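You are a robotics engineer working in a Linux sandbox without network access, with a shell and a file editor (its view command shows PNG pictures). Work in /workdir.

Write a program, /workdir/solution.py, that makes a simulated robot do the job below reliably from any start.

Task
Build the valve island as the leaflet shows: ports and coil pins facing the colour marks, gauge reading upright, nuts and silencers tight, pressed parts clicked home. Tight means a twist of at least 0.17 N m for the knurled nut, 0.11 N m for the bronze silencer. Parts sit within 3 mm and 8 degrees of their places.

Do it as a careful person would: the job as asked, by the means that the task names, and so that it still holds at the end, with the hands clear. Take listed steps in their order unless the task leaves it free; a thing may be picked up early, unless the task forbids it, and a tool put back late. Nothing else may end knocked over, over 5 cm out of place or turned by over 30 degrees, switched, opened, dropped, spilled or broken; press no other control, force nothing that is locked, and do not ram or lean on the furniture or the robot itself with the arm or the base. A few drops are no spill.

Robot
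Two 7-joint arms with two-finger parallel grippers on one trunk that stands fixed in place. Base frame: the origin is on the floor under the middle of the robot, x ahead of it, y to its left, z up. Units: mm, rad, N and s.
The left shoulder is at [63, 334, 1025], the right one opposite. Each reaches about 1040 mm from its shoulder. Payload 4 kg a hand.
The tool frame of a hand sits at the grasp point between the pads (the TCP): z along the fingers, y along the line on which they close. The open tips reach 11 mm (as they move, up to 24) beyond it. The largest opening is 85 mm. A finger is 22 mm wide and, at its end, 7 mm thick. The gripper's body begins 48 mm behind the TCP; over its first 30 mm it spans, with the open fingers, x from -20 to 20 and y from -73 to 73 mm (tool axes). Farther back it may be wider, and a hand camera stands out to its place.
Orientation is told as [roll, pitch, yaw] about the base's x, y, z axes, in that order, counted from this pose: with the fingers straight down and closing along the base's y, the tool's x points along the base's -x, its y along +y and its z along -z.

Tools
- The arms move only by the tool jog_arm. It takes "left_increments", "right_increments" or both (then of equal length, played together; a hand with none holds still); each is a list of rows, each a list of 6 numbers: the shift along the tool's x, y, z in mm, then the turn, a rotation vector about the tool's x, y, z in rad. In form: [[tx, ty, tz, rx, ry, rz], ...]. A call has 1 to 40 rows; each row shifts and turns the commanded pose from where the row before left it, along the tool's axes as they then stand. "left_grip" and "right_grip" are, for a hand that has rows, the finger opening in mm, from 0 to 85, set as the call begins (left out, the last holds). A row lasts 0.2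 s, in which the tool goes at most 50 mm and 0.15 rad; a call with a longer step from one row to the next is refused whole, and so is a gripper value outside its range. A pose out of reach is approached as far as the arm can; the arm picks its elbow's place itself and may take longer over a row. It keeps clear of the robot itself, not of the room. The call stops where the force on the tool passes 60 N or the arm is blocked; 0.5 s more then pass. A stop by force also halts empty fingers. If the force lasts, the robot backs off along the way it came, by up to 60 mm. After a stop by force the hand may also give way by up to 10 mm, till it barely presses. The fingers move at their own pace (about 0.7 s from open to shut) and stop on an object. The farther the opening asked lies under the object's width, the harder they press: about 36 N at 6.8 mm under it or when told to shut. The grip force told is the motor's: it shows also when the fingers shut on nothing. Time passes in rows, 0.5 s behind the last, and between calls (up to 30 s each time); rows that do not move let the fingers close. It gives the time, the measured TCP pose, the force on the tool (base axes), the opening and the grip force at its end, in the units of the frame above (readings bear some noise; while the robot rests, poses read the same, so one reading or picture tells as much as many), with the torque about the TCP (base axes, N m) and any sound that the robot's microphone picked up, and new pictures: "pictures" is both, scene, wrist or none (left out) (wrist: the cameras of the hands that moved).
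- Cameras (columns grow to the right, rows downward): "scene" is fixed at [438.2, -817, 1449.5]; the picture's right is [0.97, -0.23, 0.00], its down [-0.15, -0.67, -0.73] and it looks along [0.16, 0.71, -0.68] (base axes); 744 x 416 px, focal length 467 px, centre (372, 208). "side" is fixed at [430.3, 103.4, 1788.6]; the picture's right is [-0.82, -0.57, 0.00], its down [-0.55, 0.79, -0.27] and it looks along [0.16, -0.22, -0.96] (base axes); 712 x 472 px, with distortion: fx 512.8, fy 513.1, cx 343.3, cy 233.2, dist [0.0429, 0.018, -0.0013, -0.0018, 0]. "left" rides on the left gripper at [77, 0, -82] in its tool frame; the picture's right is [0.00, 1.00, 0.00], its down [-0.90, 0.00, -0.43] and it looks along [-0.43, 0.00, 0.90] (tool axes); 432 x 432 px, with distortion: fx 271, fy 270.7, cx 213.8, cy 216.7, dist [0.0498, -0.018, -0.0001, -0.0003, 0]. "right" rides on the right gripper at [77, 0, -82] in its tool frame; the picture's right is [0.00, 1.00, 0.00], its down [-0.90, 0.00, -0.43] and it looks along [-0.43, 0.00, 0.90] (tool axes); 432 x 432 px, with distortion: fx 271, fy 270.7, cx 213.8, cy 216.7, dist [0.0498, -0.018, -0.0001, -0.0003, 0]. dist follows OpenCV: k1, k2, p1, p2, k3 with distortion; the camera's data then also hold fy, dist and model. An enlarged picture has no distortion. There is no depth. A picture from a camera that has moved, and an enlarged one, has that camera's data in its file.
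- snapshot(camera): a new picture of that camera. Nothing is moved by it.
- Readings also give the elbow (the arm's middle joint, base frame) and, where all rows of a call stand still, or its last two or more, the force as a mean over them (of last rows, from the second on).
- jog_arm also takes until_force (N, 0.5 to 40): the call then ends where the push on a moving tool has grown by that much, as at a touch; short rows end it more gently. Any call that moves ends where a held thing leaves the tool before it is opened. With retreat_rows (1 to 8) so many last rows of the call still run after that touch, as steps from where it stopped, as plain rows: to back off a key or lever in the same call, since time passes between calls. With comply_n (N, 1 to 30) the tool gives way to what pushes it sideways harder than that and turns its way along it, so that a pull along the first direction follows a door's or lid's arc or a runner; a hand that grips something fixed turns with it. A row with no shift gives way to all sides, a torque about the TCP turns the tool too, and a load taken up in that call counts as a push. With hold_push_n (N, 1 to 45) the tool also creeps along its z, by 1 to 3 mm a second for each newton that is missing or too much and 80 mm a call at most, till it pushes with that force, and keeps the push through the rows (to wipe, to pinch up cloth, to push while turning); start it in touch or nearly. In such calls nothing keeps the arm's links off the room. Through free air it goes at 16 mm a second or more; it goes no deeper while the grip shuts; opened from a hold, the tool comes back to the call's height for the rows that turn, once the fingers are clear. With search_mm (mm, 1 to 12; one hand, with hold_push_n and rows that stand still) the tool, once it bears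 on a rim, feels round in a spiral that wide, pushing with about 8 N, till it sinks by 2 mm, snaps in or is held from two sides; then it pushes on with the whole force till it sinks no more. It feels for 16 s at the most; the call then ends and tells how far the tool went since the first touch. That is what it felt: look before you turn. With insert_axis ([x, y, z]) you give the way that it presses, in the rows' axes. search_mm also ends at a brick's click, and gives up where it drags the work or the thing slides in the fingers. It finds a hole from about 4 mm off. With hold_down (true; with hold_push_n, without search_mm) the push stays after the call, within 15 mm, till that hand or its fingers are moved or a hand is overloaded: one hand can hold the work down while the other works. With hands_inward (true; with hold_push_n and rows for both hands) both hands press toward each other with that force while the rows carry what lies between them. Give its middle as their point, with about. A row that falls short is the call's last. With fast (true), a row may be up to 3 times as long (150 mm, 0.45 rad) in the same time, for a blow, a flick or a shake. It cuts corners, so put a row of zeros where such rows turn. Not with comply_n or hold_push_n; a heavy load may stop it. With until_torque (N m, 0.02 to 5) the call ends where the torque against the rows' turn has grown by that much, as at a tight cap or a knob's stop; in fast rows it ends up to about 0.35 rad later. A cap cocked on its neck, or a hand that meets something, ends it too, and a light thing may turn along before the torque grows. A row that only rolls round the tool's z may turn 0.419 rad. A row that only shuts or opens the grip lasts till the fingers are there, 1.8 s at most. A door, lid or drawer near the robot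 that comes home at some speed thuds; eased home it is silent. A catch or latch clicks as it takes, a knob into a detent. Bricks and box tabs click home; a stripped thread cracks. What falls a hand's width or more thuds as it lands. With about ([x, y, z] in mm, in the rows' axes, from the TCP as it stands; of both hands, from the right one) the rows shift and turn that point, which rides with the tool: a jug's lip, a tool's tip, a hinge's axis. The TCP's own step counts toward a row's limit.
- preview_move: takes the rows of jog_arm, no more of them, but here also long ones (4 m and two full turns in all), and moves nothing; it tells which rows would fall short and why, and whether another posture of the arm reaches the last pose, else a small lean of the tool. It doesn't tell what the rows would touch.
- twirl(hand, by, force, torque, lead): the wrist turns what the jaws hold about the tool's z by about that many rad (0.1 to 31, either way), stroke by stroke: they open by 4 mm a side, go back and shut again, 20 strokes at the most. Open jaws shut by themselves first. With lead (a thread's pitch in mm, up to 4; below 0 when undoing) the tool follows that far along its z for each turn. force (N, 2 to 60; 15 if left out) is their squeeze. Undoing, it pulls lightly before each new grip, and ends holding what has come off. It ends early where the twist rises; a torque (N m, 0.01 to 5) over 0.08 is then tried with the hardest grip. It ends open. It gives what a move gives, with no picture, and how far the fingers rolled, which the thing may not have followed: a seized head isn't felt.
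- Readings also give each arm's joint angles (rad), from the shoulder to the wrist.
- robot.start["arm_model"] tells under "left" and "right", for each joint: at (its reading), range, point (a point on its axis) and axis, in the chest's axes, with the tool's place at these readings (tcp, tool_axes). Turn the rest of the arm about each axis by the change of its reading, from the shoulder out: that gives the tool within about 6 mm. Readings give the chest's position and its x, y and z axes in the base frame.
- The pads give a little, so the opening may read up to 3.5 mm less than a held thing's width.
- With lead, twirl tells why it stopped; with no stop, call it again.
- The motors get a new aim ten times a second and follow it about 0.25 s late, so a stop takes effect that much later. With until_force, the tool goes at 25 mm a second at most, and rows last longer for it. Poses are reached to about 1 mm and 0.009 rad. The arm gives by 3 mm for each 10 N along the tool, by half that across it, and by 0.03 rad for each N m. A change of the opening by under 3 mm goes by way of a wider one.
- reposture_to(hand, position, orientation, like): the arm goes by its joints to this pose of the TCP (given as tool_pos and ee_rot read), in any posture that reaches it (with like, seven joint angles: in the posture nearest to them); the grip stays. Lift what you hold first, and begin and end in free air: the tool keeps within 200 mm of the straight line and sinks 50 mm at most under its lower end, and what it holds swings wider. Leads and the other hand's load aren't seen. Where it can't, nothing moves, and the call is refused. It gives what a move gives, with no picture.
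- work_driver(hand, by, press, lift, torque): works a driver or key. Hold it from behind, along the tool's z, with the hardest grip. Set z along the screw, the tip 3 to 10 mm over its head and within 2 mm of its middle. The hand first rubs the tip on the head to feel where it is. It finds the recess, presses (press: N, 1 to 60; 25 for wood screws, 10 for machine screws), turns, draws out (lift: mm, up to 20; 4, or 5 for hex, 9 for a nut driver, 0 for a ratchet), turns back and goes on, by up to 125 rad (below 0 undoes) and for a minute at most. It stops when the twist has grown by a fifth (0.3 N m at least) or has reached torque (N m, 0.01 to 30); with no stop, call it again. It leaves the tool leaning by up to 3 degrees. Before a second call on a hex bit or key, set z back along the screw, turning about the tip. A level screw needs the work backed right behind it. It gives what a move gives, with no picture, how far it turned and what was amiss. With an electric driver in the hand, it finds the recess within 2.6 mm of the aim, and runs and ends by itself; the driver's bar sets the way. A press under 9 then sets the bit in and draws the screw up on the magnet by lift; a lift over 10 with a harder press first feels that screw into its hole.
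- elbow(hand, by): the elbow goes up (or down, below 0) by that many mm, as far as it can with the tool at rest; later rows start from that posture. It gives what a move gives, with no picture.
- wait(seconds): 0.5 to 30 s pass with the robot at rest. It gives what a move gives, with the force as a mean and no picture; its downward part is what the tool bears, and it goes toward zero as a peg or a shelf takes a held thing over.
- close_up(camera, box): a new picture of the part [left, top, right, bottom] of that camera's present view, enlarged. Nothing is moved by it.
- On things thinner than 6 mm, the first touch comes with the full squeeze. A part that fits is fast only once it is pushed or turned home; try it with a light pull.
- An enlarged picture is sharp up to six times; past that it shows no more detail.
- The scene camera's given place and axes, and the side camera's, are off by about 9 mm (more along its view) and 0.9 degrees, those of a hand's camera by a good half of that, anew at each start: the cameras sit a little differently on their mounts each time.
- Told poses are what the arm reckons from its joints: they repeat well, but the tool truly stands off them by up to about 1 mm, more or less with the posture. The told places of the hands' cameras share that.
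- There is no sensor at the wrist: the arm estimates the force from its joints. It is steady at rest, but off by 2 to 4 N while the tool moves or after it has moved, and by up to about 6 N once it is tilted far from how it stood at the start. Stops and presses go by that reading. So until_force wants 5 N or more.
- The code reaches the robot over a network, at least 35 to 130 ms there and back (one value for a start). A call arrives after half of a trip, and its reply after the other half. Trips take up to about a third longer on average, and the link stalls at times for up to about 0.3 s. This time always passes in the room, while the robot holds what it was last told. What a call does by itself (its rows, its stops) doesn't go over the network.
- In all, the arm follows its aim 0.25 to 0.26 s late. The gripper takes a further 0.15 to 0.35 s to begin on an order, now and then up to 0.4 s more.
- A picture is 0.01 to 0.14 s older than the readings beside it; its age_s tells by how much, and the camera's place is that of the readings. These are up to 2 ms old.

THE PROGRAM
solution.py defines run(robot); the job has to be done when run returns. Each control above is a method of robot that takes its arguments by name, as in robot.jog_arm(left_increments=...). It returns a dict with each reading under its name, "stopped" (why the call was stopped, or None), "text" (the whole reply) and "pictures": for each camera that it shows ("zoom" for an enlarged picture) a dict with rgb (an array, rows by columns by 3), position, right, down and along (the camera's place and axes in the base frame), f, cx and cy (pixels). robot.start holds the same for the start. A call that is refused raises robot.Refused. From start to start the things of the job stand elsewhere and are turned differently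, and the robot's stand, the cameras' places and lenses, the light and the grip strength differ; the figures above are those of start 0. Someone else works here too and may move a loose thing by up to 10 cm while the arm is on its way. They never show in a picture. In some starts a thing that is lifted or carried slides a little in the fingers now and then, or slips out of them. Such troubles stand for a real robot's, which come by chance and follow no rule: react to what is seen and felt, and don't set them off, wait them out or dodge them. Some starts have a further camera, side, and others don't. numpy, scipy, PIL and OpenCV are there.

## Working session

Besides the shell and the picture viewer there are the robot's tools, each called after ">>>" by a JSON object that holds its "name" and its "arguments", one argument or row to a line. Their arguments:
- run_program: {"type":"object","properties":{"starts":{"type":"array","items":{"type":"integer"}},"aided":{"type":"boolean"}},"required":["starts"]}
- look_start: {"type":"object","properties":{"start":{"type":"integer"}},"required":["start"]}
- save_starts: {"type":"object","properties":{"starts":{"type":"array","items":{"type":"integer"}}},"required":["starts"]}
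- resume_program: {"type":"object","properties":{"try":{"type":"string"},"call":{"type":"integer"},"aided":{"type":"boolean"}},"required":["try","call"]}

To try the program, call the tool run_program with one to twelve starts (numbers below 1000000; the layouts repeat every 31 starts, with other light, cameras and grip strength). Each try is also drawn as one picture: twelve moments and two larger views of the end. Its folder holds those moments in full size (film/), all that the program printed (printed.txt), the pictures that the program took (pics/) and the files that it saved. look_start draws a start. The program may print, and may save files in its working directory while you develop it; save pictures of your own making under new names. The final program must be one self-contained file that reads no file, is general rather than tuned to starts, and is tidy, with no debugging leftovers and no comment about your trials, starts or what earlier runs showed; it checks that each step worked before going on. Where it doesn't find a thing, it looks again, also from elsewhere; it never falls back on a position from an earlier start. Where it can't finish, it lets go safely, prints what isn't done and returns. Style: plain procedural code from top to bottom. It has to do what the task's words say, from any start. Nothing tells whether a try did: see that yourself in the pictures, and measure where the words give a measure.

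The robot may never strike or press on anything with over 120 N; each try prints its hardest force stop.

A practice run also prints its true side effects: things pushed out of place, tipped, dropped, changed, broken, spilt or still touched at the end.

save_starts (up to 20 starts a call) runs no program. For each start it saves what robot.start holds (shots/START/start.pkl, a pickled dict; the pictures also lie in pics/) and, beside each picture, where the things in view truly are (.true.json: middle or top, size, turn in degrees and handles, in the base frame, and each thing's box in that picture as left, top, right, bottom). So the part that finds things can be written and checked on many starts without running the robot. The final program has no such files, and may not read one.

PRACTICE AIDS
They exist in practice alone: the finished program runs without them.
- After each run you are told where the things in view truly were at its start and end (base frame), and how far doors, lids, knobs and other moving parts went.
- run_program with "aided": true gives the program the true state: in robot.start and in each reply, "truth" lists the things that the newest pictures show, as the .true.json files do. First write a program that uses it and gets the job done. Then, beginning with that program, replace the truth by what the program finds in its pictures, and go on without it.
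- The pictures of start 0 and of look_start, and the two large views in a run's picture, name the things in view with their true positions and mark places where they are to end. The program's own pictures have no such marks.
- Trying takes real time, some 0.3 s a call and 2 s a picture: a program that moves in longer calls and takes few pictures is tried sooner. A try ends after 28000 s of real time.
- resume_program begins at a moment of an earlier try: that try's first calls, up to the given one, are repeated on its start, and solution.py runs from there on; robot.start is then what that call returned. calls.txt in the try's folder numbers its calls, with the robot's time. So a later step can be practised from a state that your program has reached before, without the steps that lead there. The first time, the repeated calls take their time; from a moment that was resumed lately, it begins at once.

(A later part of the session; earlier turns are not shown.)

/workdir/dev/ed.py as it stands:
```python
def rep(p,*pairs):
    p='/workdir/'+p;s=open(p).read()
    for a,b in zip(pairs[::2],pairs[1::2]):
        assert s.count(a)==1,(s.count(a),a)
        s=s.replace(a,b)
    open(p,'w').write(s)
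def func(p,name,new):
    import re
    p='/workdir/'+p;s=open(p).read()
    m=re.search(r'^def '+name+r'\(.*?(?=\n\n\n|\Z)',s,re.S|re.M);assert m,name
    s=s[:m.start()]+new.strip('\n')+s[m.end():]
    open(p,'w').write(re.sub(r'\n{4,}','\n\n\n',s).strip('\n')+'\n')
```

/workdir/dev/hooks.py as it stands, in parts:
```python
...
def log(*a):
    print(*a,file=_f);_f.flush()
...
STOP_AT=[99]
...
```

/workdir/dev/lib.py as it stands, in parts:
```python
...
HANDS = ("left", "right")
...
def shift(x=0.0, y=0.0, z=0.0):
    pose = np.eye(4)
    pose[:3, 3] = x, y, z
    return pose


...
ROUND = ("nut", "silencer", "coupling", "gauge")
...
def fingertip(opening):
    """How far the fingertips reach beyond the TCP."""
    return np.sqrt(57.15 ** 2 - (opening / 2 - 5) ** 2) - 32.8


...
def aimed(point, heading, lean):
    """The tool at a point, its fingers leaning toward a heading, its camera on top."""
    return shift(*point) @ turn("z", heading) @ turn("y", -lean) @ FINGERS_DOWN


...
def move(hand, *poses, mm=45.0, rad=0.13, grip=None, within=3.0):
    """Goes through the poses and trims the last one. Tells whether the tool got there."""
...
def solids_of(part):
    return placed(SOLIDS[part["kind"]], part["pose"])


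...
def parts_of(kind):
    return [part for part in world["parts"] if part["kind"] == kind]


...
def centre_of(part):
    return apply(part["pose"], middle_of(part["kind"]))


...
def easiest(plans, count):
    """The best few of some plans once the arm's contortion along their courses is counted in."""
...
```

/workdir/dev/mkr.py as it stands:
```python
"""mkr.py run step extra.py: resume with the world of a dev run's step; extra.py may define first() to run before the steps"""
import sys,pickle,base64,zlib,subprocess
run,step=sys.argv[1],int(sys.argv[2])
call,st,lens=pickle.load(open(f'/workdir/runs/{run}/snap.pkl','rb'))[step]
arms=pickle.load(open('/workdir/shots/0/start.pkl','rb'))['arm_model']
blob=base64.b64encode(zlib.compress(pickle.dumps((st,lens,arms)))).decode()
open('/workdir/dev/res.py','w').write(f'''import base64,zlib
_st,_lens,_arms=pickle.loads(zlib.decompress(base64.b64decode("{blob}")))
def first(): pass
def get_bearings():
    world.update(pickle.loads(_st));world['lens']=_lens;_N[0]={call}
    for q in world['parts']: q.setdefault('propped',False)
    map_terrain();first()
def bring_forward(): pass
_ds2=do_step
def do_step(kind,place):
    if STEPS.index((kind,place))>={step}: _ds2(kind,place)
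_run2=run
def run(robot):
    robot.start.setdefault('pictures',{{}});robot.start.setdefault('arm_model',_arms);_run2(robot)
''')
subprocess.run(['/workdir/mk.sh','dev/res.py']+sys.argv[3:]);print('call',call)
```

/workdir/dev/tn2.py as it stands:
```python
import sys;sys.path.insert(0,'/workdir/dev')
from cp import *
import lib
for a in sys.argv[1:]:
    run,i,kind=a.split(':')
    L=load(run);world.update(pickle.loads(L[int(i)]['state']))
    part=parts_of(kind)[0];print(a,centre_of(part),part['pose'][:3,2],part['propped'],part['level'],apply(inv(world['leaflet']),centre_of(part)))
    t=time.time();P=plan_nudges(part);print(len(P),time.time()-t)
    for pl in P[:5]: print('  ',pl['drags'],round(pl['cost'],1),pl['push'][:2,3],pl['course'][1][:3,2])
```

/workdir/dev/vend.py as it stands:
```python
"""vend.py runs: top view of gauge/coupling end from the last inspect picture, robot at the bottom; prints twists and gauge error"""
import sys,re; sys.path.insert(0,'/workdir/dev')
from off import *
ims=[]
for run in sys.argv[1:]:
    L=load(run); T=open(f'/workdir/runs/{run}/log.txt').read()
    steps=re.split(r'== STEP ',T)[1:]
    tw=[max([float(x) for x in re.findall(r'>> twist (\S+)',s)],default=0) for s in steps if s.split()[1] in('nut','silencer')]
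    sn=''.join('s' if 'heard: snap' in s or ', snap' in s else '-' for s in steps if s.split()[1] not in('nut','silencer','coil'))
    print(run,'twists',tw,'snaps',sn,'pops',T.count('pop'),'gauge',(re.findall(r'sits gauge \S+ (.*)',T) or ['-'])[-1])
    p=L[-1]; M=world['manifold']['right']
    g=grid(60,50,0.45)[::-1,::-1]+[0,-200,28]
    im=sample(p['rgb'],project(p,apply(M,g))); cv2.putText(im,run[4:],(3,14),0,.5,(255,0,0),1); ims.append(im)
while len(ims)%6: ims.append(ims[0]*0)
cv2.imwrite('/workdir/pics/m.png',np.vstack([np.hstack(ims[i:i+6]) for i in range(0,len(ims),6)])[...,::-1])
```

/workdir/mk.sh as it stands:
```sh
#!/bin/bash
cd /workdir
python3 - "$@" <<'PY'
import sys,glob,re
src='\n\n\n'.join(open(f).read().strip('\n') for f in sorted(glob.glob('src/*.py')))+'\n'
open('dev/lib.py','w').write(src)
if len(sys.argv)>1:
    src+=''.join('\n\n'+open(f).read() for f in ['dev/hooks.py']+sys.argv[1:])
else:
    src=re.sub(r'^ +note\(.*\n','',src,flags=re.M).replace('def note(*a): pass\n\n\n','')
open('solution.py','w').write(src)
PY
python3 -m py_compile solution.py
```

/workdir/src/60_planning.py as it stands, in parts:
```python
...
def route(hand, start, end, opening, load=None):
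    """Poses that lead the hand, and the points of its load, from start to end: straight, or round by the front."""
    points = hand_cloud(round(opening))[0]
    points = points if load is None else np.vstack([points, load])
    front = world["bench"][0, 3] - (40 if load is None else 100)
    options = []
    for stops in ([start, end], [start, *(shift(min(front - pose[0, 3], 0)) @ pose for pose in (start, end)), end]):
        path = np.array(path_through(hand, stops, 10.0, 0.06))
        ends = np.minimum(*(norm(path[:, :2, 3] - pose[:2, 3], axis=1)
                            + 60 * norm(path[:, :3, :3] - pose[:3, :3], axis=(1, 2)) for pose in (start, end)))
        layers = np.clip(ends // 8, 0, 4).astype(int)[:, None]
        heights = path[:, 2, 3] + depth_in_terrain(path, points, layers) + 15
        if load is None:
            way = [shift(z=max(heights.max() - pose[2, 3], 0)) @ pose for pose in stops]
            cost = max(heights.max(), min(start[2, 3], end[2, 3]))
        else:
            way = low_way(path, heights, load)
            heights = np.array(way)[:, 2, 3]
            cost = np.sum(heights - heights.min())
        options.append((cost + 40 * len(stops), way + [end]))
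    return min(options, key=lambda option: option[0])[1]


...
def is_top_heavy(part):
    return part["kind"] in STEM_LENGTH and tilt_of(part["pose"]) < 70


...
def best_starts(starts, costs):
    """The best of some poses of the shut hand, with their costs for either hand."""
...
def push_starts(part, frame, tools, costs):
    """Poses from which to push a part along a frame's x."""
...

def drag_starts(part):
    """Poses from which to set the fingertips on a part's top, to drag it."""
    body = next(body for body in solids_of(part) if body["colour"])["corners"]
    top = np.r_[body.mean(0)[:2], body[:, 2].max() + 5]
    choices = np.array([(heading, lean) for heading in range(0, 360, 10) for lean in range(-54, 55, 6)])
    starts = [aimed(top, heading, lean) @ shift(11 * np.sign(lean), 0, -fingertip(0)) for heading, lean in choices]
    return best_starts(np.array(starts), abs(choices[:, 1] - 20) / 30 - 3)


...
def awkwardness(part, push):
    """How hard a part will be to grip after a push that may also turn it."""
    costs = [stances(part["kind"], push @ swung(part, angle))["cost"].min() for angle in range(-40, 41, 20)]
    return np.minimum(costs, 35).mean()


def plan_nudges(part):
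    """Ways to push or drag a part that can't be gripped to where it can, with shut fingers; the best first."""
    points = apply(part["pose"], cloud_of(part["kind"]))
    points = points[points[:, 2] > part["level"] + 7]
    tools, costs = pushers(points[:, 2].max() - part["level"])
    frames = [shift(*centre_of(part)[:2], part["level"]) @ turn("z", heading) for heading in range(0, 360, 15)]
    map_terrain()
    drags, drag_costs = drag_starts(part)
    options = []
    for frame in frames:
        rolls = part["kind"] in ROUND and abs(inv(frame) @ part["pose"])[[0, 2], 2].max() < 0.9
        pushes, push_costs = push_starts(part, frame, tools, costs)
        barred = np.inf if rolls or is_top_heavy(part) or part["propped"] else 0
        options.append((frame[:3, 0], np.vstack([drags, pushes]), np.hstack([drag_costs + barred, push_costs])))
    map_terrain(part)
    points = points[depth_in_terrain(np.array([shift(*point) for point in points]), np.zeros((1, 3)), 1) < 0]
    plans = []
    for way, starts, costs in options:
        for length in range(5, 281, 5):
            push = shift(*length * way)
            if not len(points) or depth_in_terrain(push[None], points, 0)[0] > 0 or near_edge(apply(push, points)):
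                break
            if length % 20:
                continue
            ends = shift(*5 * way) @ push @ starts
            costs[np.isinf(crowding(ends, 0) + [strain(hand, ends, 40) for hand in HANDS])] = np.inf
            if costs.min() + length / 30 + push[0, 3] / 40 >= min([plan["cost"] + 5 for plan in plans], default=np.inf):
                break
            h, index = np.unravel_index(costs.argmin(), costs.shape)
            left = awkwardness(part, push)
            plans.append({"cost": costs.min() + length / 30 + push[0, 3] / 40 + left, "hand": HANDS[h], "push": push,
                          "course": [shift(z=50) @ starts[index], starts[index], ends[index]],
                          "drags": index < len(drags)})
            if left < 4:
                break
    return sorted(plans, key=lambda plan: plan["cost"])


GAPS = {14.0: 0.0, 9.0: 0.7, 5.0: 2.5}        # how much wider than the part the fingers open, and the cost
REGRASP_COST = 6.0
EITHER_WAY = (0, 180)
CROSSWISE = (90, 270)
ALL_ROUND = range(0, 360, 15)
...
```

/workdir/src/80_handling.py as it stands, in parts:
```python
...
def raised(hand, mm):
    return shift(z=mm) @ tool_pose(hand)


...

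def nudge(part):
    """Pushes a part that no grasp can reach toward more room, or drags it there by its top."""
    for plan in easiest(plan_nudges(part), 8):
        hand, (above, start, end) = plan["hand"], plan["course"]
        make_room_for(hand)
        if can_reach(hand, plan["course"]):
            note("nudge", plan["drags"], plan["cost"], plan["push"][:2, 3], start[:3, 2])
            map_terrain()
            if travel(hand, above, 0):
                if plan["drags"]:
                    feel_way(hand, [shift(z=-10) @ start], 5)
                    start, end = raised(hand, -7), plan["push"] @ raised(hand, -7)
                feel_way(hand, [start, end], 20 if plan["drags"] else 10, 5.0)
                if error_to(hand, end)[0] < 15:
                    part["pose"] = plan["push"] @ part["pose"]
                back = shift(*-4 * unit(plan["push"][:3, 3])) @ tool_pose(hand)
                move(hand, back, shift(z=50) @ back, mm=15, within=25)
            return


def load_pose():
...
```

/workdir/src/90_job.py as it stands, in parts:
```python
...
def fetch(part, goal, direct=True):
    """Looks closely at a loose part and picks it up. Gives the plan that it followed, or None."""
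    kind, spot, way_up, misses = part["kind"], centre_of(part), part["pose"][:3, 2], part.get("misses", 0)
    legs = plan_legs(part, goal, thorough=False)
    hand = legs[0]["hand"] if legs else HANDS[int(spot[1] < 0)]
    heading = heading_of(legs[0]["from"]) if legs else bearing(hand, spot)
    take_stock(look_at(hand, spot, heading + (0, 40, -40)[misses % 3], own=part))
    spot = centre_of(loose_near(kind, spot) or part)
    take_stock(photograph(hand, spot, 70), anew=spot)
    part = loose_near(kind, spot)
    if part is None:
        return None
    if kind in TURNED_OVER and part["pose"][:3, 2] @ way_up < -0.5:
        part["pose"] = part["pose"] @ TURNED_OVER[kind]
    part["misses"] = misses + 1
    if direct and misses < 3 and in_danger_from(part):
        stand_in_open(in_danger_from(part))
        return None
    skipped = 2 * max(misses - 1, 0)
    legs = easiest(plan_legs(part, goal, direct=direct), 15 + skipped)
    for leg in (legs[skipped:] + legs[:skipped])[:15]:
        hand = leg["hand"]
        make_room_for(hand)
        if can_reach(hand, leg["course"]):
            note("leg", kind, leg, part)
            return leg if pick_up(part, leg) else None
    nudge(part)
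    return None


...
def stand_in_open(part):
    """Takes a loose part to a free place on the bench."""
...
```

```bash
cd /workdir && cat > /tmp/e.py <<'E'
import sys;sys.path.insert(0,'/workdir/dev')
from ed import *
P='/workdir/src/60_planning.py';H='/workdir/src/80_handling.py';J='/workdir/src/90_job.py'
func(P,'drag_starts','''def drag_starts(part, frame):
    """Poses from which to drag a part along a frame's x by its top, pressed behind its middle lest it tip."""
    body, way = next(body for body in solids_of(part) if body["colour"])["corners"], frame[:3, 0]
    top = np.r_[body.mean(0)[:2], body[:, 2].max() + 5] - min(0.3 * np.ptp(body @ way), 7) * way
    choices = np.array([(heading, lean) for heading in range(0, 360, 10) for lean in range(-54, 55, 6)])
    starts = [aimed(top, heading, lean) @ shift(11 * np.sign(lean), 0, -fingertip(0)) for heading, lean in choices]
    rolls = part["kind"] in ROUND and abs(inv(frame) @ part["pose"])[[0, 2], 2].max() < 0.9
    bonus = -np.inf if rolls or is_top_heavy(part) or part["propped"] else 3
    return best_starts(np.array(starts), abs(choices[:, 1] - 20) / 30 - bonus)
''')
rep(P,'''    drags, drag_costs = drag_starts(part)
    options = []
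    for frame in frames:
        rolls = part["kind"] in ROUND and abs(inv(frame) @ part["pose"])[[0, 2], 2].max() < 0.9
        pushes, push_costs = push_starts(part, frame, tools, costs)
        barred = np.inf if rolls or is_top_heavy(part) or part["propped"] else 0
        options.append((frame[:3, 0], np.vstack([drags, pushes]), np.hstack([drag_costs + barred, push_costs])))
''','''    options = []
    for frame in frames:
        drags, drag_costs = drag_starts(part, frame)
        pushes, push_costs = push_starts(part, frame, tools, costs)
        options.append((frame[:3, 0], np.vstack([drags, pushes]), np.hstack([drag_costs, push_costs])))
''','''            plans.append({"cost": costs.min() + length / 30 + push[0, 3] / 40 + left, "hand": HANDS[h], "push": push,
                          "course": [shift(z=50) @ starts[index], starts[index], ends[index]],
                          "drags": index < len(drags)})
''','''            if left < HOPELESS or way[0] < 0:
                plans.append({"cost": cost + left, "hand": HANDS[h], "push": push, "drags": index < len(drags),
                              "course": [shift(z=50) @ starts[index], starts[index], ends[index]]})
''','''            if costs.min() + length / 30 + push[0, 3] / 40 >= min([plan["cost"] + 5 for plan in plans], default=np.inf):
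''','''            cost = costs.min() + length / 30 + push[0, 3] / 40
            if cost >= min([plan["cost"] + 5 for plan in plans], default=np.inf):
''','np.minimum(costs, 35).mean()','np.minimum(costs, HOPELESS).mean()','''REGRASP_COST = 6.0
''','''REGRASP_COST = 6.0
HOPELESS = 35.0                               # the cost that stands for no grasp at all
''')
rep(H,'''def nudge(part):
    """Pushes a part that no grasp can reach toward more room, or drags it there by its top."""
    for plan in easiest(plan_nudges(part), 8):
''','''def nudge(part, dearest=np.inf):
    """Pushes a part that is hard to grip toward more room, or drags it there. Tells whether there was a way."""
    for plan in easiest([plan for plan in plan_nudges(part) if plan["cost"] < dearest], 8):
''','raised(hand, -7), plan["push"] @ raised(hand, -7)','raised(hand, -10), plan["push"] @ raised(hand, -10)','''                move(hand, back, shift(z=50) @ back, mm=15, within=25)
            return
''','''                move(hand, back, shift(z=50) @ back, mm=15, within=25)
            return True
    return False
''','20 if plan["drags"] else 10','28 if plan["drags"] else 10')
rep(J,'''    for leg in (legs[skipped:] + legs[:skipped])[:15]:
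''','''    if misses < 2 and legs and legs[0]["cost"] > 22 and awkwardness(part, np.eye(4)) > 20 and nudge(part, 10):
        return None
    for leg in (legs[skipped:] + legs[:skipped])[:15]:
''')
E
python3 /tmp/e.py && ./mk.sh dev/none.py && python3 dev/tn2.py 054_start262:117:coupling 054_start262:122:coupling 050_start220:31:"yellow valve"; grep -h ">> LEG" runs/05[04]_*/log.txt | awk '{for(i=1;i<=NF;i++) if($i ~ /^c[0-9]/){c=substr($i,2)+0; if(c>17) print}}' | cut -c1-150
cat > dev/x_b.py <<'E'
STOP_AT[0]=0
def first():
    for _ in range(4):
        q=parts_of('coupling')[0]
        if centre_of(q)[0]<700: break
        stand_in_open(q)
E
python3 dev/mkr.py 054_start262 0 dev/x_b.py
```

```text
>> LEG coupling right c32.0 w23 o48/37 40/50>90/-40 STAGE [ 915.54 -378.59  751.5 ] tilt90 score0.38
>> LEG silencer right c22.0 w20 o29/34 -76/-0>-0/0 STAGE [ 744.27 -319.94  750.6 ] tilt90 score0.52
>> LEG coil right c21.0 w22 o36/36 -121/-50>120/40 STAGE [602.8  133.17 770.1 ] tilt180 score0.64
>> LEG coil right c21.0 w22 o36/36 -120/-50>120/40 STAGE [600.22 135.58 770.1 ] tilt180 score0.69
>> LEG nut right c18.8 w15 o49/29 87/30>30/-10 STAGE [ 784.84 -249.64  751.9 ] tilt90 score0.62
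>> LEG silencer right c22.3 w20 o42/34 89/0>120/0 STAGE [ 745.4  -320.07  750.6 ] tilt90 score0.60
>> LEG coupling right c31.8 w23 o44/37 -149/-37>80/50 STAGE [ 913.55 -379.17  750.52] tilt88 score0.46
>> LEG coil left c24.0 w30 o44/44 170/-40>-90/50 STAGE [542.96  -6.46 750.8 ] tilt90 score0.48
>> LEG blue valve right c20.5 w9 o23/23 -175/38>-75/-50  [455.7   29.16 755.  ] tilt90 score0.48
>> LEG coil left c22.2 w38 o52/52 146/-30>-90/60 STAGE [504.97 137.6  750.8 ] tilt90 score0.52
>> LEG coil right c30.8 w38 o52/52 -97/-30>60/60 STAGE [544.19 -55.16 750.8 ] tilt90 score0.47
>> LEG coil right c19.1 w38 o52/52 52/50>-60/-40 STAGE [568.22 -19.44 750.8 ] tilt90 score0.53
call 47Traceback (most recent call last):
  File "/tmp/e.py", line 4, in <module>
    func(P,'drag_starts','''def drag_starts(part, frame):
    ~~~~^^^^^^^^^^^^^^^^^^^^^^^^^^^^^^^^^^^^^^^^^^^^^^^^^
        """Poses from which to drag a part along a frame's x by its top, pressed behind its middle lest it tip."""
        ^^^^^^^^^^^^^^^^^^^^^^^^^^^^^^^^^^^^^^^^^^^^^^^^^^^^^^^^^^^^^^^^^^^^^^^^^^^^^^^^^^^^^^^^^^^^^^^^^^^^^^^^^^
    ...<6 lines>...
        return best_starts(np.array(starts), abs(choices[:, 1] - 20) / 30 - bonus)
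        ^^^^^^^^^^^^^^^^^^^^^^^^^^^^^^^^^^^^^^^^^^^^^^^^^^^^^^^^^^^^^^^^^^^^^^^^^^
    ''')
    ^^^^
  File "/workdir/dev/ed.py", line 9, in func
    p='/workdir/'+p;s=open(p).read()
                      ~~~~^^^
FileNotFoundError: [Errno 2] No such file or directory: '/workdir//workdir/src/60_planning.py'
```

>>> {"name": "resume_program", "arguments": {
  "try": "054_start262",
  "call": 47
}}

```text
start 262: the program ran to its end; ended at 144 s after 29 calls; force stops 0; side effects: none; picture: runs/056_start262/film.png
truly, at the start (base frame, mm): solenoid coil middle [628.0, 56.0, 755.0], turned 78.0 degrees; solenoid coil middle [532.0, -360.0, 755.0], turned 0.0 degrees; solenoid coil middle [584.0, -296.0, 755.0], turned 180.0 degrees; solenoid coil middle [499.0, 58.0, 755.0], turned -166.0 degrees; red valve middle [603.0, 131.0, 775.0], turned 75.0 degrees; knurled nut middle [544.0, -309.0, 747.0], turned 4.0 degrees; yellow valve middle [596.0, 248.0, 775.0], turned -67.0 degrees; knurled nut middle [556.0, -545.0, 747.0], turned 149.0 degrees; green valve middle [772.0, 324.0, 775.0], turned 131.0 degrees; knurled nut middle [582.0, -48.0, 747.0], turned -95.0 degrees; blue valve middle [807.0, 163.0, 775.0], turned -77.0 degrees; knurled nut middle [554.0, -446.0, 747.0], turned 80.0 degrees; blanking plate middle [638.0, -394.0, 748.0], turned -58.0 degrees; bronze silencer middle [640.0, -203.0, 762.0], turned -24.0 degrees; bronze silencer middle [609.0, -553.0, 762.0], turned -93.0 degrees; air coupling middle [890.0, -380.0, 751.0], turned -85.0 degrees
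truly, at the end (base frame, mm): solenoid coil middle [628.0, 56.0, 755.0], turned 78.0 degrees; solenoid coil middle [532.0, -360.0, 755.0], turned 0.0 degrees; solenoid coil middle [584.0, -296.0, 755.0], turned 180.0 degrees; solenoid coil middle [499.0, 58.0, 755.0], turned -166.0 degrees; red valve middle [603.0, 131.0, 775.0], turned 75.0 degrees; knurled nut middle [544.0, -309.0, 747.0], turned 4.0 degrees; yellow valve middle [596.0, 248.0, 775.0], turned -67.0 degrees; knurled nut middle [556.0, -545.0, 747.0], turned 149.0 degrees; green valve middle [772.0, 324.0, 775.0], turned 131.0 degrees; knurled nut middle [582.0, -48.0, 747.0], turned -95.0 degrees; blue valve middle [807.0, 163.0, 775.0], turned -77.0 degrees; knurled nut middle [554.0, -446.0, 747.0], turned 80.0 degrees; blanking plate middle [638.0, -394.0, 748.0], turned -58.0 degrees; bronze silencer middle [640.0, -203.0, 762.0], turned -24.0 degrees; bronze silencer middle [609.0, -553.0, 762.0], turned -93.0 degrees; air coupling middle [889.0, -380.0, 752.0], turned -83.0 degrees
Not done: dev stop; still to be fitted: red valve, yellow valve, green valve, blue valve, plate, coil, coil, coil, coil, nut, nut, nut, nut, silencer, silencer, gauge, coupling.
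t 144 real 82 cpu 33 []
```

```bash
cd /workdir && sed -i "s#'/workdir/src/#'src/#g" /tmp/e.py && python3 /tmp/e.py && ./mk.sh dev/none.py && python3 dev/tn2.py 054_start262:117:coupling 054_start262:122:coupling 050_start220:31:"yellow valve" && python3 dev/mkr.py 054_start262 0 dev/x_b.py
```

```text
054_start262:117:coupling [ 880.98 -381.46  751.5 ] [-1.   -0.07 -0.  ] False 740.0 [  51.36 -238.63   26.48]
12 4.1239776611328125
   True 0.1 [-38.64 -10.35] [ 0.7   0.4  -0.59]
   True 0.2 [-60.   0.] [ 0.7   0.4  -0.59]
   True 14.1 [-40.   0.] [ 0.7   0.4  -0.59]
   True 19.7 [-19.32  -5.18] [ 0.7   0.4  -0.59]
   True 20.1 [-20.   0.] [ 0.7   0.4  -0.59]
054_start262:122:coupling [ 884.46 -366.52  751.85] [-0.34 -0.94  0.04] False 740.0 [  55.13 -223.82   27.85]
0 2.0537543296813965
050_start220:31:yellow valve [813.89 266.4  755.  ] [ 0.86 -0.51  0.  ] False 740.0 [ 70.81 251.35  34.46]
54 9.58614468574524
   True 0.0 [-56.57  56.57] [ 0.51 -0.43 -0.74]
   True 0.2 [-69.28  40.  ] [ 0.51 -0.43 -0.74]
   True 0.9 [-120.    0.] [ 0.51 -0.43 -0.74]
   True 1.0 [-40.    69.28] [ 0.64 -0.37 -0.67]
   True 1.3 [-77.27  20.71] [ 0.51 -0.43 -0.74]
call 47
```

>>> {"name": "resume_program", "arguments": {
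  "try": "054_start262",
  "call": 47
}}

```text
start 262: the program ran to its end; ended at 141 s after 26 calls; force stops 0; side effects: none; picture: runs/057_start262/film.png
truly, at the start (base frame, mm): solenoid coil middle [628.0, 56.0, 755.0], turned 78.0 degrees; solenoid coil middle [532.0, -360.0, 755.0], turned 0.0 degrees; solenoid coil middle [584.0, -296.0, 755.0], turned 180.0 degrees; solenoid coil middle [499.0, 58.0, 755.0], turned -166.0 degrees; red valve middle [603.0, 131.0, 775.0], turned 75.0 degrees; knurled nut middle [544.0, -309.0, 747.0], turned 4.0 degrees; yellow valve middle [596.0, 248.0, 775.0], turned -67.0 degrees; knurled nut middle [556.0, -545.0, 747.0], turned 149.0 degrees; green valve middle [772.0, 324.0, 775.0], turned 131.0 degrees; knurled nut middle [582.0, -48.0, 747.0], turned -95.0 degrees; blue valve middle [807.0, 163.0, 775.0], turned -77.0 degrees; knurled nut middle [554.0, -446.0, 747.0], turned 80.0 degrees; blanking plate middle [638.0, -394.0, 748.0], turned -58.0 degrees; bronze silencer middle [640.0, -203.0, 762.0], turned -24.0 degrees; bronze silencer middle [609.0, -553.0, 762.0], turned -93.0 degrees; air coupling middle [890.0, -380.0, 751.0], turned -85.0 degrees
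truly, at the end (base frame, mm): solenoid coil middle [628.0, 56.0, 755.0], turned 78.0 degrees; solenoid coil middle [532.0, -360.0, 755.0], turned 0.0 degrees; solenoid coil middle [584.0, -296.0, 755.0], turned 180.0 degrees; solenoid coil middle [499.0, 58.0, 755.0], turned -166.0 degrees; red valve middle [603.0, 131.0, 775.0], turned 75.0 degrees; knurled nut middle [544.0, -309.0, 747.0], turned 4.0 degrees; yellow valve middle [596.0, 248.0, 775.0], turned -67.0 degrees; knurled nut middle [556.0, -545.0, 747.0], turned 149.0 degrees; green valve middle [772.0, 324.0, 775.0], turned 131.0 degrees; knurled nut middle [582.0, -48.0, 747.0], turned -95.0 degrees; blue valve middle [807.0, 163.0, 775.0], turned -77.0 degrees; knurled nut middle [554.0, -446.0, 747.0], turned 80.0 degrees; blanking plate middle [638.0, -394.0, 748.0], turned -58.0 degrees; bronze silencer middle [640.0, -203.0, 762.0], turned -24.0 degrees; bronze silencer middle [609.0, -553.0, 762.0], turned -93.0 degrees; air coupling middle [556.0, -129.0, 766.0], turned -3.0 degrees
Not done: dev stop; still to be fitted: red valve, yellow valve, green valve, blue valve, plate, coil, coil, coil, coil, nut, nut, nut, nut, silencer, silencer, gauge, coupling.
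t 141 real 70 cpu 26 []
```

```bash
cd /workdir && grep -E "nudge|LEG|confirm " runs/057_start262/log.txt | cut -c1-170; for s in 274; do awk '/== STEP 8/,/== STEP 9/' runs/054_start$s/log.txt | grep -E "LEG|left the|way up" | cut -c1-170; done;  awk '/== STEP 15/,/== STEP 16/' runs/054_start256/log.txt | grep -E "LEG|left the|way up|confirm |in hand|sits" | cut -c1-170; awk '/== STEP 3/,/== STEP 4/' runs/054_start260/log.txt | grep -E "LEG|left the|way up|confirm |in hand|sits" | cut -c1-170;  awk '/== STEP 8/,/== STEP 9/' runs/054_start248/log.txt | grep -E "LEG|left the|way up|confirm |in hand|sits" | cut -c1-170; python3 dev/vend.py $(cd runs; ls -d 054_*)
```

```text
  #52 nudge/can_reach/in_reach preview_move ['every row is in reach']
>> nudge True -0.53 [-57.96 -15.53] [ 0.7   0.4  -0.59]
  #53 nudge/travel/set_fingers {'right': 1, 'right_grip': 0.0} t 87.4 [834.3, -378.9, 891.3] -4/30 F [-1.1, 0.8, -0.5] M -0.03 w 0.0 28.0 q [-0.5  1.2 -1.3  1.   1.4  1.1
  #54 nudge/travel/move {'right': 11} t 90.2 [877.0, -386.8, 841.0] 30/54 F [0.6, 0.6, 1.3] M -0.02 w 0.0 27.7 q [-0.7  1.6 -1.6  1.1  1.4  0.6  0.3] el 1017  
  #55 fetch/nudge/feel_way {'right': 21, 'until_force': 5} t 95.0 [876.9, -384.2, 785.5] 30/54 F [-0.5, 0.0, 3.3] M 0.07 w 0.0 27.4 q [-0.7  1.7 -1.5  1.1  1.4  0.6  0.3]
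  #56 fetch/nudge/feel_way {'right': 15, 'until_force': 28} t 98.6 [821.0, -399.0, 785.2] 30/55 F [3.1, 1.6, 11.9] M -0.08 w 0.0 27.9 q [-0.9  1.7 -1.5  1.3  1.5  0.5  0.
  #57 fetch/nudge/move {'right': 6} t 100.4 [824.1, -398.1, 826.2] 30/54 F [0.2, 1.6, 0.6] M -0.21 w 0.0 27.8 q [-0.9  1.6 -1.5  1.3  1.5  0.6  0.1] el 1024  
>> LEG coupling right c9.9 w23 o37/37 4/40>150/-50 STAGE [ 861.14 -393.71  751.5 ] tilt90 score0.58
  #64 fetch/pick_up/confirm close_up pic4
>> confirm coupling 0.65 1.0 [ 0.1   0.26 -0.  ]
>> LEG coil left c22.2 w38 o52/52 146/-30>-90/60 STAGE [504.97 137.6  750.8 ] tilt90 score0.52
>> way up 0.13
>> LEG coil right c1.6 w22 o36/36 -180/10>0/10  [517.73  -1.69 740.1 ] tilt0 score0.59
>> way up 0.09
  #271 lead_in/carry/move {'right': 37} t 573.4 [526.2, -20.5, 818.8] 154/6 F [2.3, -0.8, 0.2] M 0.0 w 0.0 24.1 q [ 0.1  1.3 -1.4  1.2  1.2  1.6  1.4] el 1131 STOP ['stop
>> LEG coil left c16.5 w38 o52/52 179/-40>-60/50 STAGE [491.37   2.86 750.8 ] tilt90 score0.43
>> way up 0.0
>> LEG coil left c16.8 w38 o52/52 177/-40>-90/50 STAGE [439.61 -76.42 750.8 ] tilt90 score0.46
>> way up 0.14
>> LEG coil right c0.5 w22 o36/36 -0/10>0/10  [521.7   -0.97 740.1 ] tilt0 score0.67
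>> way up 0.11
  #323 lead_in/carry/move {'right': 17} t 710.5 [554.8, -95.1, 817.7] -0/10 F [2.1, -0.9, -1.0] M 0.07 w 0.0 23.9 q [-0.1  1.  -1.1  1.6  1.1  1.1 -1.3] el 1256 STOP ['st
>> LEG coil right c30.8 w38 o52/52 -97/-30>60/60 STAGE [544.19 -55.16 750.8 ] tilt90 score0.47
>> way up 0.09
  #337 put_down/carry/move {'right': 32} t 736.1 [527.6, -59.2, 821.3] -46/-17 F [2.1, 2.3, -0.1] M 0.05 w 0.0 20.2 q [-0.5  1.2 -1.3  1.9  1.4  0.5 -2.2] el 1181 STOP ['
>> LEG coil right c19.1 w38 o52/52 52/50>-60/-40 STAGE [568.22 -19.44 750.8 ] tilt90 score0.53
>> way up 0.05
>> LEG coil right c0.2 w22 o36/36 30/10>0/10  [508.77 -23.4  740.1 ] tilt0 score0.66
>> way up 0.1
>> LEG gauge right c2.5 w39 o53/53 9/-10>135/-10  [ 550.4  -206.65  740.  ] tilt0 score0.70
  #550 fetch/pick_up/confirm close_up pic102
>> confirm gauge 0.04 1.0 [-0.68  0.27  0.  ]
>> LEG gauge left c14.4 w39 o53/53 -80/40>125/-49 STAGE [ 582.13 -121.91  780.1 ] tilt180 score0.78
  #563 fetch/pick_up/confirm close_up pic107
>> confirm gauge 0.77 1.0 [0.85 0.38 0.  ]
>> in hand gauge 0.69 [ 0.11  0.27 -0.25] [ 0.07 -0.07  0.03]
>> LEG gauge right c8.6 w39 o53/53 -60/-40>90/50 STAGE [541.18  26.26 759.7 ] tilt90 score0.64
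  #581 fetch/pick_up/confirm close_up pic111
>> confirm gauge 0.79 1.0 [ 0.06 -0.72 -0.  ]
>> in hand gauge 0.8 [-0.24  0.26 -0.54] [0.05 0.63 0.01]
>> LEG gauge right c2.0 w39 o53/53 -38/20>45/20  [555.03  -0.42 740.  ] tilt0 score0.74
  #596 fetch/pick_up/confirm close_up pic115
>> confirm gauge 0.87 1.0 [ 0.35 -0.13  0.  ]
>> in hand gauge 0.81 [-0.3   0.05  0.41] [-0.1   0.07  0.  ]
>> sits gauge 0.96 [-0.04  0.38  1.19] [ 0.1  -0.12 -1.  ]
>> LEG blue valve left c8.2 w30 o44/44 11/10>-120/10 STAGE [716.83 243.93 740.  ] tilt0 score0.55
  #115 fetch/pick_up/confirm close_up pic38
>> confirm blue valve 0.64 1.0 [ 0.04 -0.09  0.  ]
>> in hand blue valve 0.55 [0.02 0.59 0.52] [-0.09 -0.52  0.04]
>> LEG blue valve right c1.9 w30 o44/39 60/20>0/20  [607.45 121.51 740.  ] tilt0 score0.52
  #132 fetch/pick_up/confirm close_up pic42
>> confirm blue valve 0.6 1.0 [-0.03  0.37  0.  ]
>> in hand blue valve 0.1 [ 0.39  0.18 -0.11] [ 0.07  0.01 -2.33]
>> LEG blue valve left c3.1 w30 o44/39 -51/20>0/20  [538.73 129.39 740.  ] tilt0 score0.52
  #153 fetch/pick_up/confirm close_up pic48
>> confirm blue valve 0.63 1.0 [ 0.2  -0.19  0.  ]
>> in hand blue valve 0.57 [-0.14  0.25  0.65] [ 0.08  0.67 -0.  ]
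>> sits blue valve 0.71 [-0.35 -0.1   1.34] [-0.13  0.13  0.08]
>> LEG coil left c17.0 w38 o52/52 1/30>-60/30 STAGE [704.16 -44.84 740.1 ] tilt0 score0.60
  #281 fetch/pick_up/confirm close_up pic79
>> confirm coil 0.74 0.91 [-0.59 -0.1   0.  ]
>> way up 0.13
>> in hand coil 0.63 [ 0.66 -1.27  0.7 ] [ 0.12  0.08 -0.27]
>> LEG coil right c1.0 w22 o36/36 30/20>-0/20  [608.24   1.12 740.1 ] tilt0 score0.65
  #297 fetch/pick_up/confirm close_up pic83
>> confirm coil 0.01 1.0 [ 0.46 -0.66 -0.  ]
>> way up 0.0
>> LEG coil right c1.0 w22 o36/36 32/20>-0/20  [656.61  73.1  740.1 ] tilt0 score0.63
  #308 fetch/pick_up/confirm close_up pic88
>> confirm coil 0.73 1.0 [-0.06  0.24  0.  ]
>> way up 0.09
>> in hand coil 0.58 [ 0.17 -0.44  0.66] [ 0.02  0.32 -0.03]
>> sits coil 0.83 [-0.07  0.38  1.41] [-0.09 -0.11  0.05]
054_start248 twists [0.32, 0.31, 0.28, 0.32, 0.44, 0.49] snaps sssssss pops 0 gauge [ 0.18 -0.26  1.19] [-0.61 -0.48 -0.  ]
054_start251 twists [0.35, 0.24, 0.36, 0.27, 0.45, 0.7] snaps sssssss pops 0 gauge [-0.59 -0.03  1.11] [-0.47 -0.21 -2.  ]
054_start252 twists [0.37, 0.3, 0.45, 0.23, 0.31, 0.36] snaps sssssss pops 0 gauge [0.17 0.15 1.  ] [-0.66 -0.44 -1.  ]
054_start254 twists [0.42, 0.41, 0.31, 0.58, 0.55, 0.47] snaps ssssss- pops 0 gauge [-0.05  0.02  1.02] [-0.08 -0.11  0.  ]
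054_start256 twists [0.55, 0.78, 0.26, 0.49, 0.68, 0.57] snaps sssssss pops 0 gauge [-0.49  0.33  1.09] [-0.42 -0.41  0.  ]
054_start259 twists [0.35, 0.53, 0.65, 0.62, 0.19, 0.21] snaps sssssss pops 0 gauge [ 0.1  -0.41  1.25] [-0.97 -0.71 -0.  ]
054_start260 twists [0.24, 0.32, 0.27, 0.24, 0.38, 0.53] snaps sssssss pops 1 gauge [ 0.64 -0.15  1.42] [-0.95 -0.61  0.  ]
054_start261 twists [0.23, 0.32, 0.22, 0.24, 0.28, 0.36] snaps sssssss pops 0 gauge [ 0.48 -0.46  1.06] [-0.76 -0.42 -1.  ]
054_start262 twists [0.31, 0.33, 0.49, 0.44, 0.48, 0.65] snaps ssssss- pops 0 gauge [-0.11  0.08  0.85] [ 0.05 -0.06 -0.  ]
054_start263 twists [0.29, 0.37, 0.34, 0.27, 0.27, 0.3] snaps sssssss pops 0 gauge [ 0.08 -0.34  0.97] [-0.7 -0.4 -0. ]
054_start274 twists [0.23, 0.3, 0.25, 0.21, 0.45, 0.41] snaps sssssss pops 0 gauge [ 0.37 -0.01  1.27] [-0.8  -0.37 -2.  ]
054_start277 twists [0.41, 0.27, 0.54, 0.28, 0.54, 0.19] snaps sssssss pops 0 gauge [ 0.38 -0.47  1.07] [-0.61 -0.6  -2.  ]
```

View /workdir/pics/m.png

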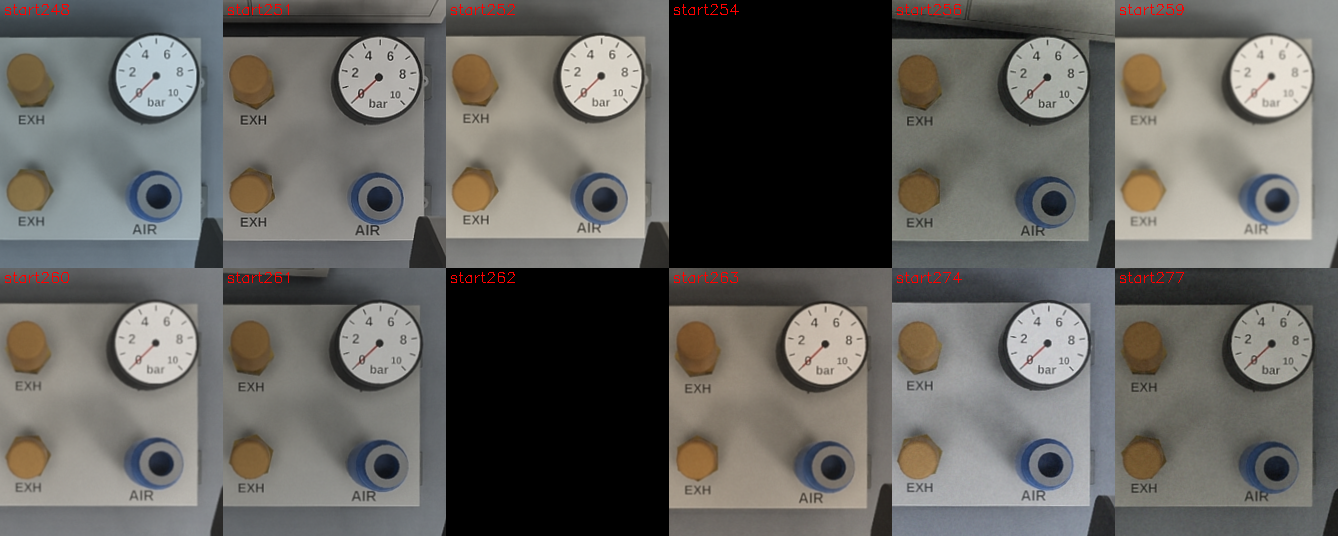

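```bash
cd /workdir && grep -n -B14 -A16 "pop" runs/054_start260/log.txt | grep -v propped | sed -E 's/ q \[[^]]*\] el [0-9]+//' | cut -c1-220; grep -A12 "#133 " runs/054_start260/log.txt | sed -E 's/ q \[[^]]*\] el [0-9]+//' | cut -c1-200
```

```text
494-  #345 fit_load/screw_home/tighten_once {'left': 2} t 666.2 [770.2, 130.0, 863.3] 20/25 F [-1.6, 3.8, -0.6] M -0.12 w 24.9 31.3  
495-  #346 fit_load/screw_home/tighten_once {'left': 2} t 667.3 [770.0, 130.5, 863.2] 14/25 F [-2.6, 4.5, 1.0] M 0.02 w 24.9 30.8  
496-  #347 fit_load/screw_home/tighten_once {'left': 2} t 668.3 [770.1, 131.2, 863.4] 8/25 F [-0.9, 3.5, 1.2] M -0.11 w 24.4 31.0  
497-  #348 fit_load/screw_home/tighten_once {'left': 2} t 669.4 [770.2, 131.7, 863.3] 2/25 F [-2.4, 3.5, -0.9] M 0.01 w 24.4 30.8  
498-  #349 fit_load/screw_home/tighten_once {'left': 2} t 670.4 [770.4, 132.2, 863.1] -4/25 F [-0.9, 1.1, -0.1] M 0.19 w 24.4 30.7  
499-  #350 fit_load/screw_home/tighten_once {'left': 2} t 671.4 [770.2, 132.7, 863.2] -10/25 F [1.2, 2.5, -1.4] M -0.06 w 23.2 30.7  
500-  #351 fit_load/screw_home/tighten_once {'left': 2} t 672.5 [770.4, 133.5, 863.3] -16/25 F [-2.9, 3.1, 1.1] M 0.12 w 23.2 31.2  
501-  #352 fit_load/screw_home/tighten_once {'left': 2} t 673.5 [770.7, 134.2, 863.3] -22/25 F [-1.8, 3.3, 0.0] M -0.02 w 23.2 30.9  
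502-  #353 fit_load/screw_home/tighten_once {'left': 2} t 674.5 [770.9, 134.7, 863.3] -28/25 F [-0.3, 2.1, -0.1] M 0.15 w 23.2 30.4  
503-  #354 fit_load/screw_home/tighten_once {'left': 2} t 675.6 [771.2, 135.1, 863.2] -33/25 F [1.5, 3.6, -0.3] M 0.14 w 23.2 30.9  
504-  #355 fit_load/screw_home/tighten_once {'left': 2} t 676.6 [771.6, 135.6, 863.2] -39/25 F [-0.4, 1.4, -0.4] M 0.48 w 23.2 30.8  
505-  #356 fit_load/screw_home/tighten_once {'left': 2} t 677.7 [772.1, 136.2, 863.3] -45/25 F [-0.3, 2.8, -1.1] M 0.28 w 23.5 30.4  
506-  #357 screw_home/tighten_once/set_fingers {'left': 1, 'left_grip': 33.0} t 678.9 [772.2, 135.3, 863.8] -46/25 F [1.2, -0.5, 0.2] M -0.07 w 33.6 0.2  
507-  #358 screw_home/roll_down/move {'left': 8} t 681.1 [769.5, 132.9, 864.0] -10/25 F [2.4, -0.6, -1.0] M 0.24 w 33.6 0.0  
508:  #359 fit_load/screw_home/roll_down {'left': 16, 'left_grip': 26.5} t 685.2 [768.6, 132.5, 863.2] -10/25 F [-0.7, 0.9, -0.7] M -0.05 w 26.3 0.1  ['heard: pop']
509-  #360 screw_home/roll_down/set_fingers {'left': 1, 'left_grip': 33.0} t 686.2 [769.1, 133.8, 863.3] -10/25 F [0.5, 2.0, -0.1] M -0.19 w 33.6 0.1  
510-  #361 screw_home/tighten_once/move {'left': 8} t 688.5 [770.4, 128.4, 863.4] 26/25 F [-0.6, 0.5, -2.1] M -0.15 w 33.6 0.1  
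511-  #362 screw_home/tighten_once/set_fingers {'left': 1, 'left_grip': 0.0} t 689.7 [770.0, 128.8, 863.5] 26/25 F [-0.1, 2.3, -1.4] M 0.0 w 24.9 30.5  ['heard: snap']
512-  #363 fit_load/screw_home/tighten_once {'left': 2} t 690.7 [770.8, 129.9, 863.5] 20/25 F [-0.1, 2.0, -1.8] M 0.25 w 24.9 30.7  
513-  #364 fit_load/screw_home/tighten_once {'left': 2} t 691.8 [769.9, 130.3, 863.5] 14/25 F [-1.3, 3.7, -0.3] M 0.01 w 24.4 31.1  
514-  #365 fit_load/screw_home/tighten_once {'left': 2} t 692.8 [770.0, 131.1, 863.5] 8/25 F [-0.1, 3.8, -0.2] M -0.23 w 24.1 31.4  
515-  #366 fit_load/screw_home/tighten_once {'left': 2} t 693.9 [768.5, 131.6, 863.4] 3/25 F [-1.7, 4.3, -1.5] M 0.15 w 23.2 30.4  
516-  #367 fit_load/screw_home/tighten_once {'left': 2} t 694.9 [769.9, 132.4, 863.5] -3/25 F [-0.7, 3.2, -1.4] M 0.36 w 23.5 30.9  
517-  #368 fit_load/screw_home/tighten_once {'left': 2} t 695.9 [770.0, 133.1, 863.4] -9/25 F [-0.7, 3.8, 0.0] M 0.25 w 24.4 30.6  
518->> climb 23.2 24.4
519-  #369 screw_home/tighten_once/set_fingers {'left': 1, 'left_grip': 33.0} t 697.2 [769.8, 131.9, 863.4] -10/25 F [0.7, 0.9, -1.4] M -0.01 w 33.3 0.1  
520->> twist 0.24
521-  #370 fit_load/screw_home/move {'left': 3} t 698.4 [769.7, 132.1, 913.0] -10/25 F [0.7, 0.2, 0.0] M -0.05 w 33.3 0.1  
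522-  #371 look_at/can_reach/in_reach preview_move ['every row is in reach']
523-  #372 look_at/travel/move {'left': 2, 'left_grip': 85.0} t 700.5 [737.4, 138.6, 913.8] -10/30 F [1.4, 0.0, -0.7] M -0.05 w 85.1 0.1  
524-  #373 fit_load/look_at close_up pic88
  #133 fetch/pick_up/feel_way {'right': 18, 'until_force': 10} t 268.4 [603.9, 115.8, 768.9] 60/20 F [-0.3, 1.1, 0.9] M -0.09 w 44.5 0.0  
  #134 fetch/pick_up/set_fingers {'right': 1, 'right_grip': 0.0} t 270.1 [603.9, 115.9, 769.2] 60/20 F [-0.8, 0.6, 1.2] M -0.07 w 30.0 31.1  
  #135 lead_in/carry/move {'right': 19} t 274.7 [741.1, -29.2, 829.4] 0/20 F [-2.2, 1.4, -1.4] M 0.25 w 7.3 30.6  
  #136 put_down/carry/move {'right': 17} t 279.1 [600.6, 120.1, 856.3] -0/20 F [0.1, 1.0, -1.0] M -0.05 w 7.3 30.5  
  #137 clear_hand/put_down close_up pic43
>> in hand blue valve 0.1 [ 0.39  0.18 -0.11] [ 0.07  0.01 -2.33]
  #138 clear_hand/put_down/move {'right': 2} t 281.1 [600.0, 120.6, 841.5] -0/20 F [-0.5, 0.2, 0.5] M 0.17 w 7.3 31.3  
  #139 clear_hand/put_down/feel_way {'right': 40, 'until_force': 6} t 284.2 [600.0, 121.3, 824.3] 0/20 F [0.2, 1.6, 0.4] M 0.04 w 7.3 30.6 STOP ["stopped in row 13 (right hand): the force on the tool 
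  #140 put_down/let_go/set_fingers {'right': 1, 'right_grip': 21.3} t 285.5 [600.1, 121.2, 824.3] 0/20 F [0.0, 1.6, 0.7] M 0.03 w 21.3 0.0  
  #141 put_down/let_go/move {'right': 3} t 286.7 [598.9, 120.5, 894.3] -0/20 F [-0.9, 1.5, 1.9] M -0.06 w 21.3 0.1  
  #142 look_at/can_reach/in_reach preview_move ['every row is in reach']
  #143 look_at/travel/move {'right': 3, 'right_grip': 85.0} t 289.0 [565.2, 121.3, 848.7] 0/30 F [0.0, 1.9, 0.0] M -0.1 w 85.1 0.0  
  #144 fetch/look_at close_up pic44
```

```bash
cd /workdir && ls -d runs/0{19,21,28,29,34,37,50,54}_* | wc -l; grep -H "heard: [a-z, ]*pop" runs/0{19,21,28,29,34,37,50,54}_*/log.txt | sed -E 's/ q \[[^]]*\] el [0-9]+//' | cut -c1-220; echo; grep -ho "heard: [a-z, ]*" runs/0{19,21,28,29,34,37,50,54}_*/log.txt | sort | uniq -c; python3 - <<'E'
import glob,re,collections
C=collections.Counter()
for f in glob.glob('/workdir/runs/05[04]_*/log.txt')+glob.glob('/workdir/runs/03[47]_*/log.txt'):
    for s in open(f).read().split('== STEP ')[1:]:
        k=s.split()[1]
        if k in('nut','silencer'):
            seq=''.join('R' if 'roll_down/set_fingers' in l else 'T' if '>> twist' in l else '' for l in s.split('\n'))
            C[k,seq]+=1
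for k,v in sorted(C.items()): print(k,v)
E
```

```text
87
runs/037_start1003/log.txt:  #65 press_home/let_go/set_fingers {'left': 1, 'left_grip': 44.0} t 127.6 [665.7, 80.9, 813.9] -0/10 F [0.7, -1.1, 1.4] M -0.12 w 44.4 0.0  ['heard: pop']
runs/054_start260/log.txt:  #359 fit_load/screw_home/roll_down {'left': 16, 'left_grip': 26.5} t 685.2 [768.6, 132.5, 863.2] -10/25 F [-0.7, 0.9, -0.7] M -0.05 w 26.3 0.1  ['heard: pop']

      2 heard: pop
    588 heard: snap
      3 heard: thud
      4 heard: thud, thud
      1 heard: thud, thud, thud
('nut', 'RRRRT') 1
('nut', 'RRRT') 15
('nut', 'RRRTT') 5
('nut', 'RRRTTTTT') 1
('nut', 'RRT') 58
('nut', 'RRTT') 8
('nut', 'RRTTT') 1
('nut', 'RRTTTT') 1
('nut', 'RRTTTTT') 1
('nut', 'RT') 55
('nut', 'RTT') 7
('nut', 'RTTT') 1
('nut', 'RTTTT') 2
('silencer', 'RT') 78
```

```bash
cd /workdir && ./mk.sh dev/none.py && cp -r src src_058
```

```text
(no output)
```

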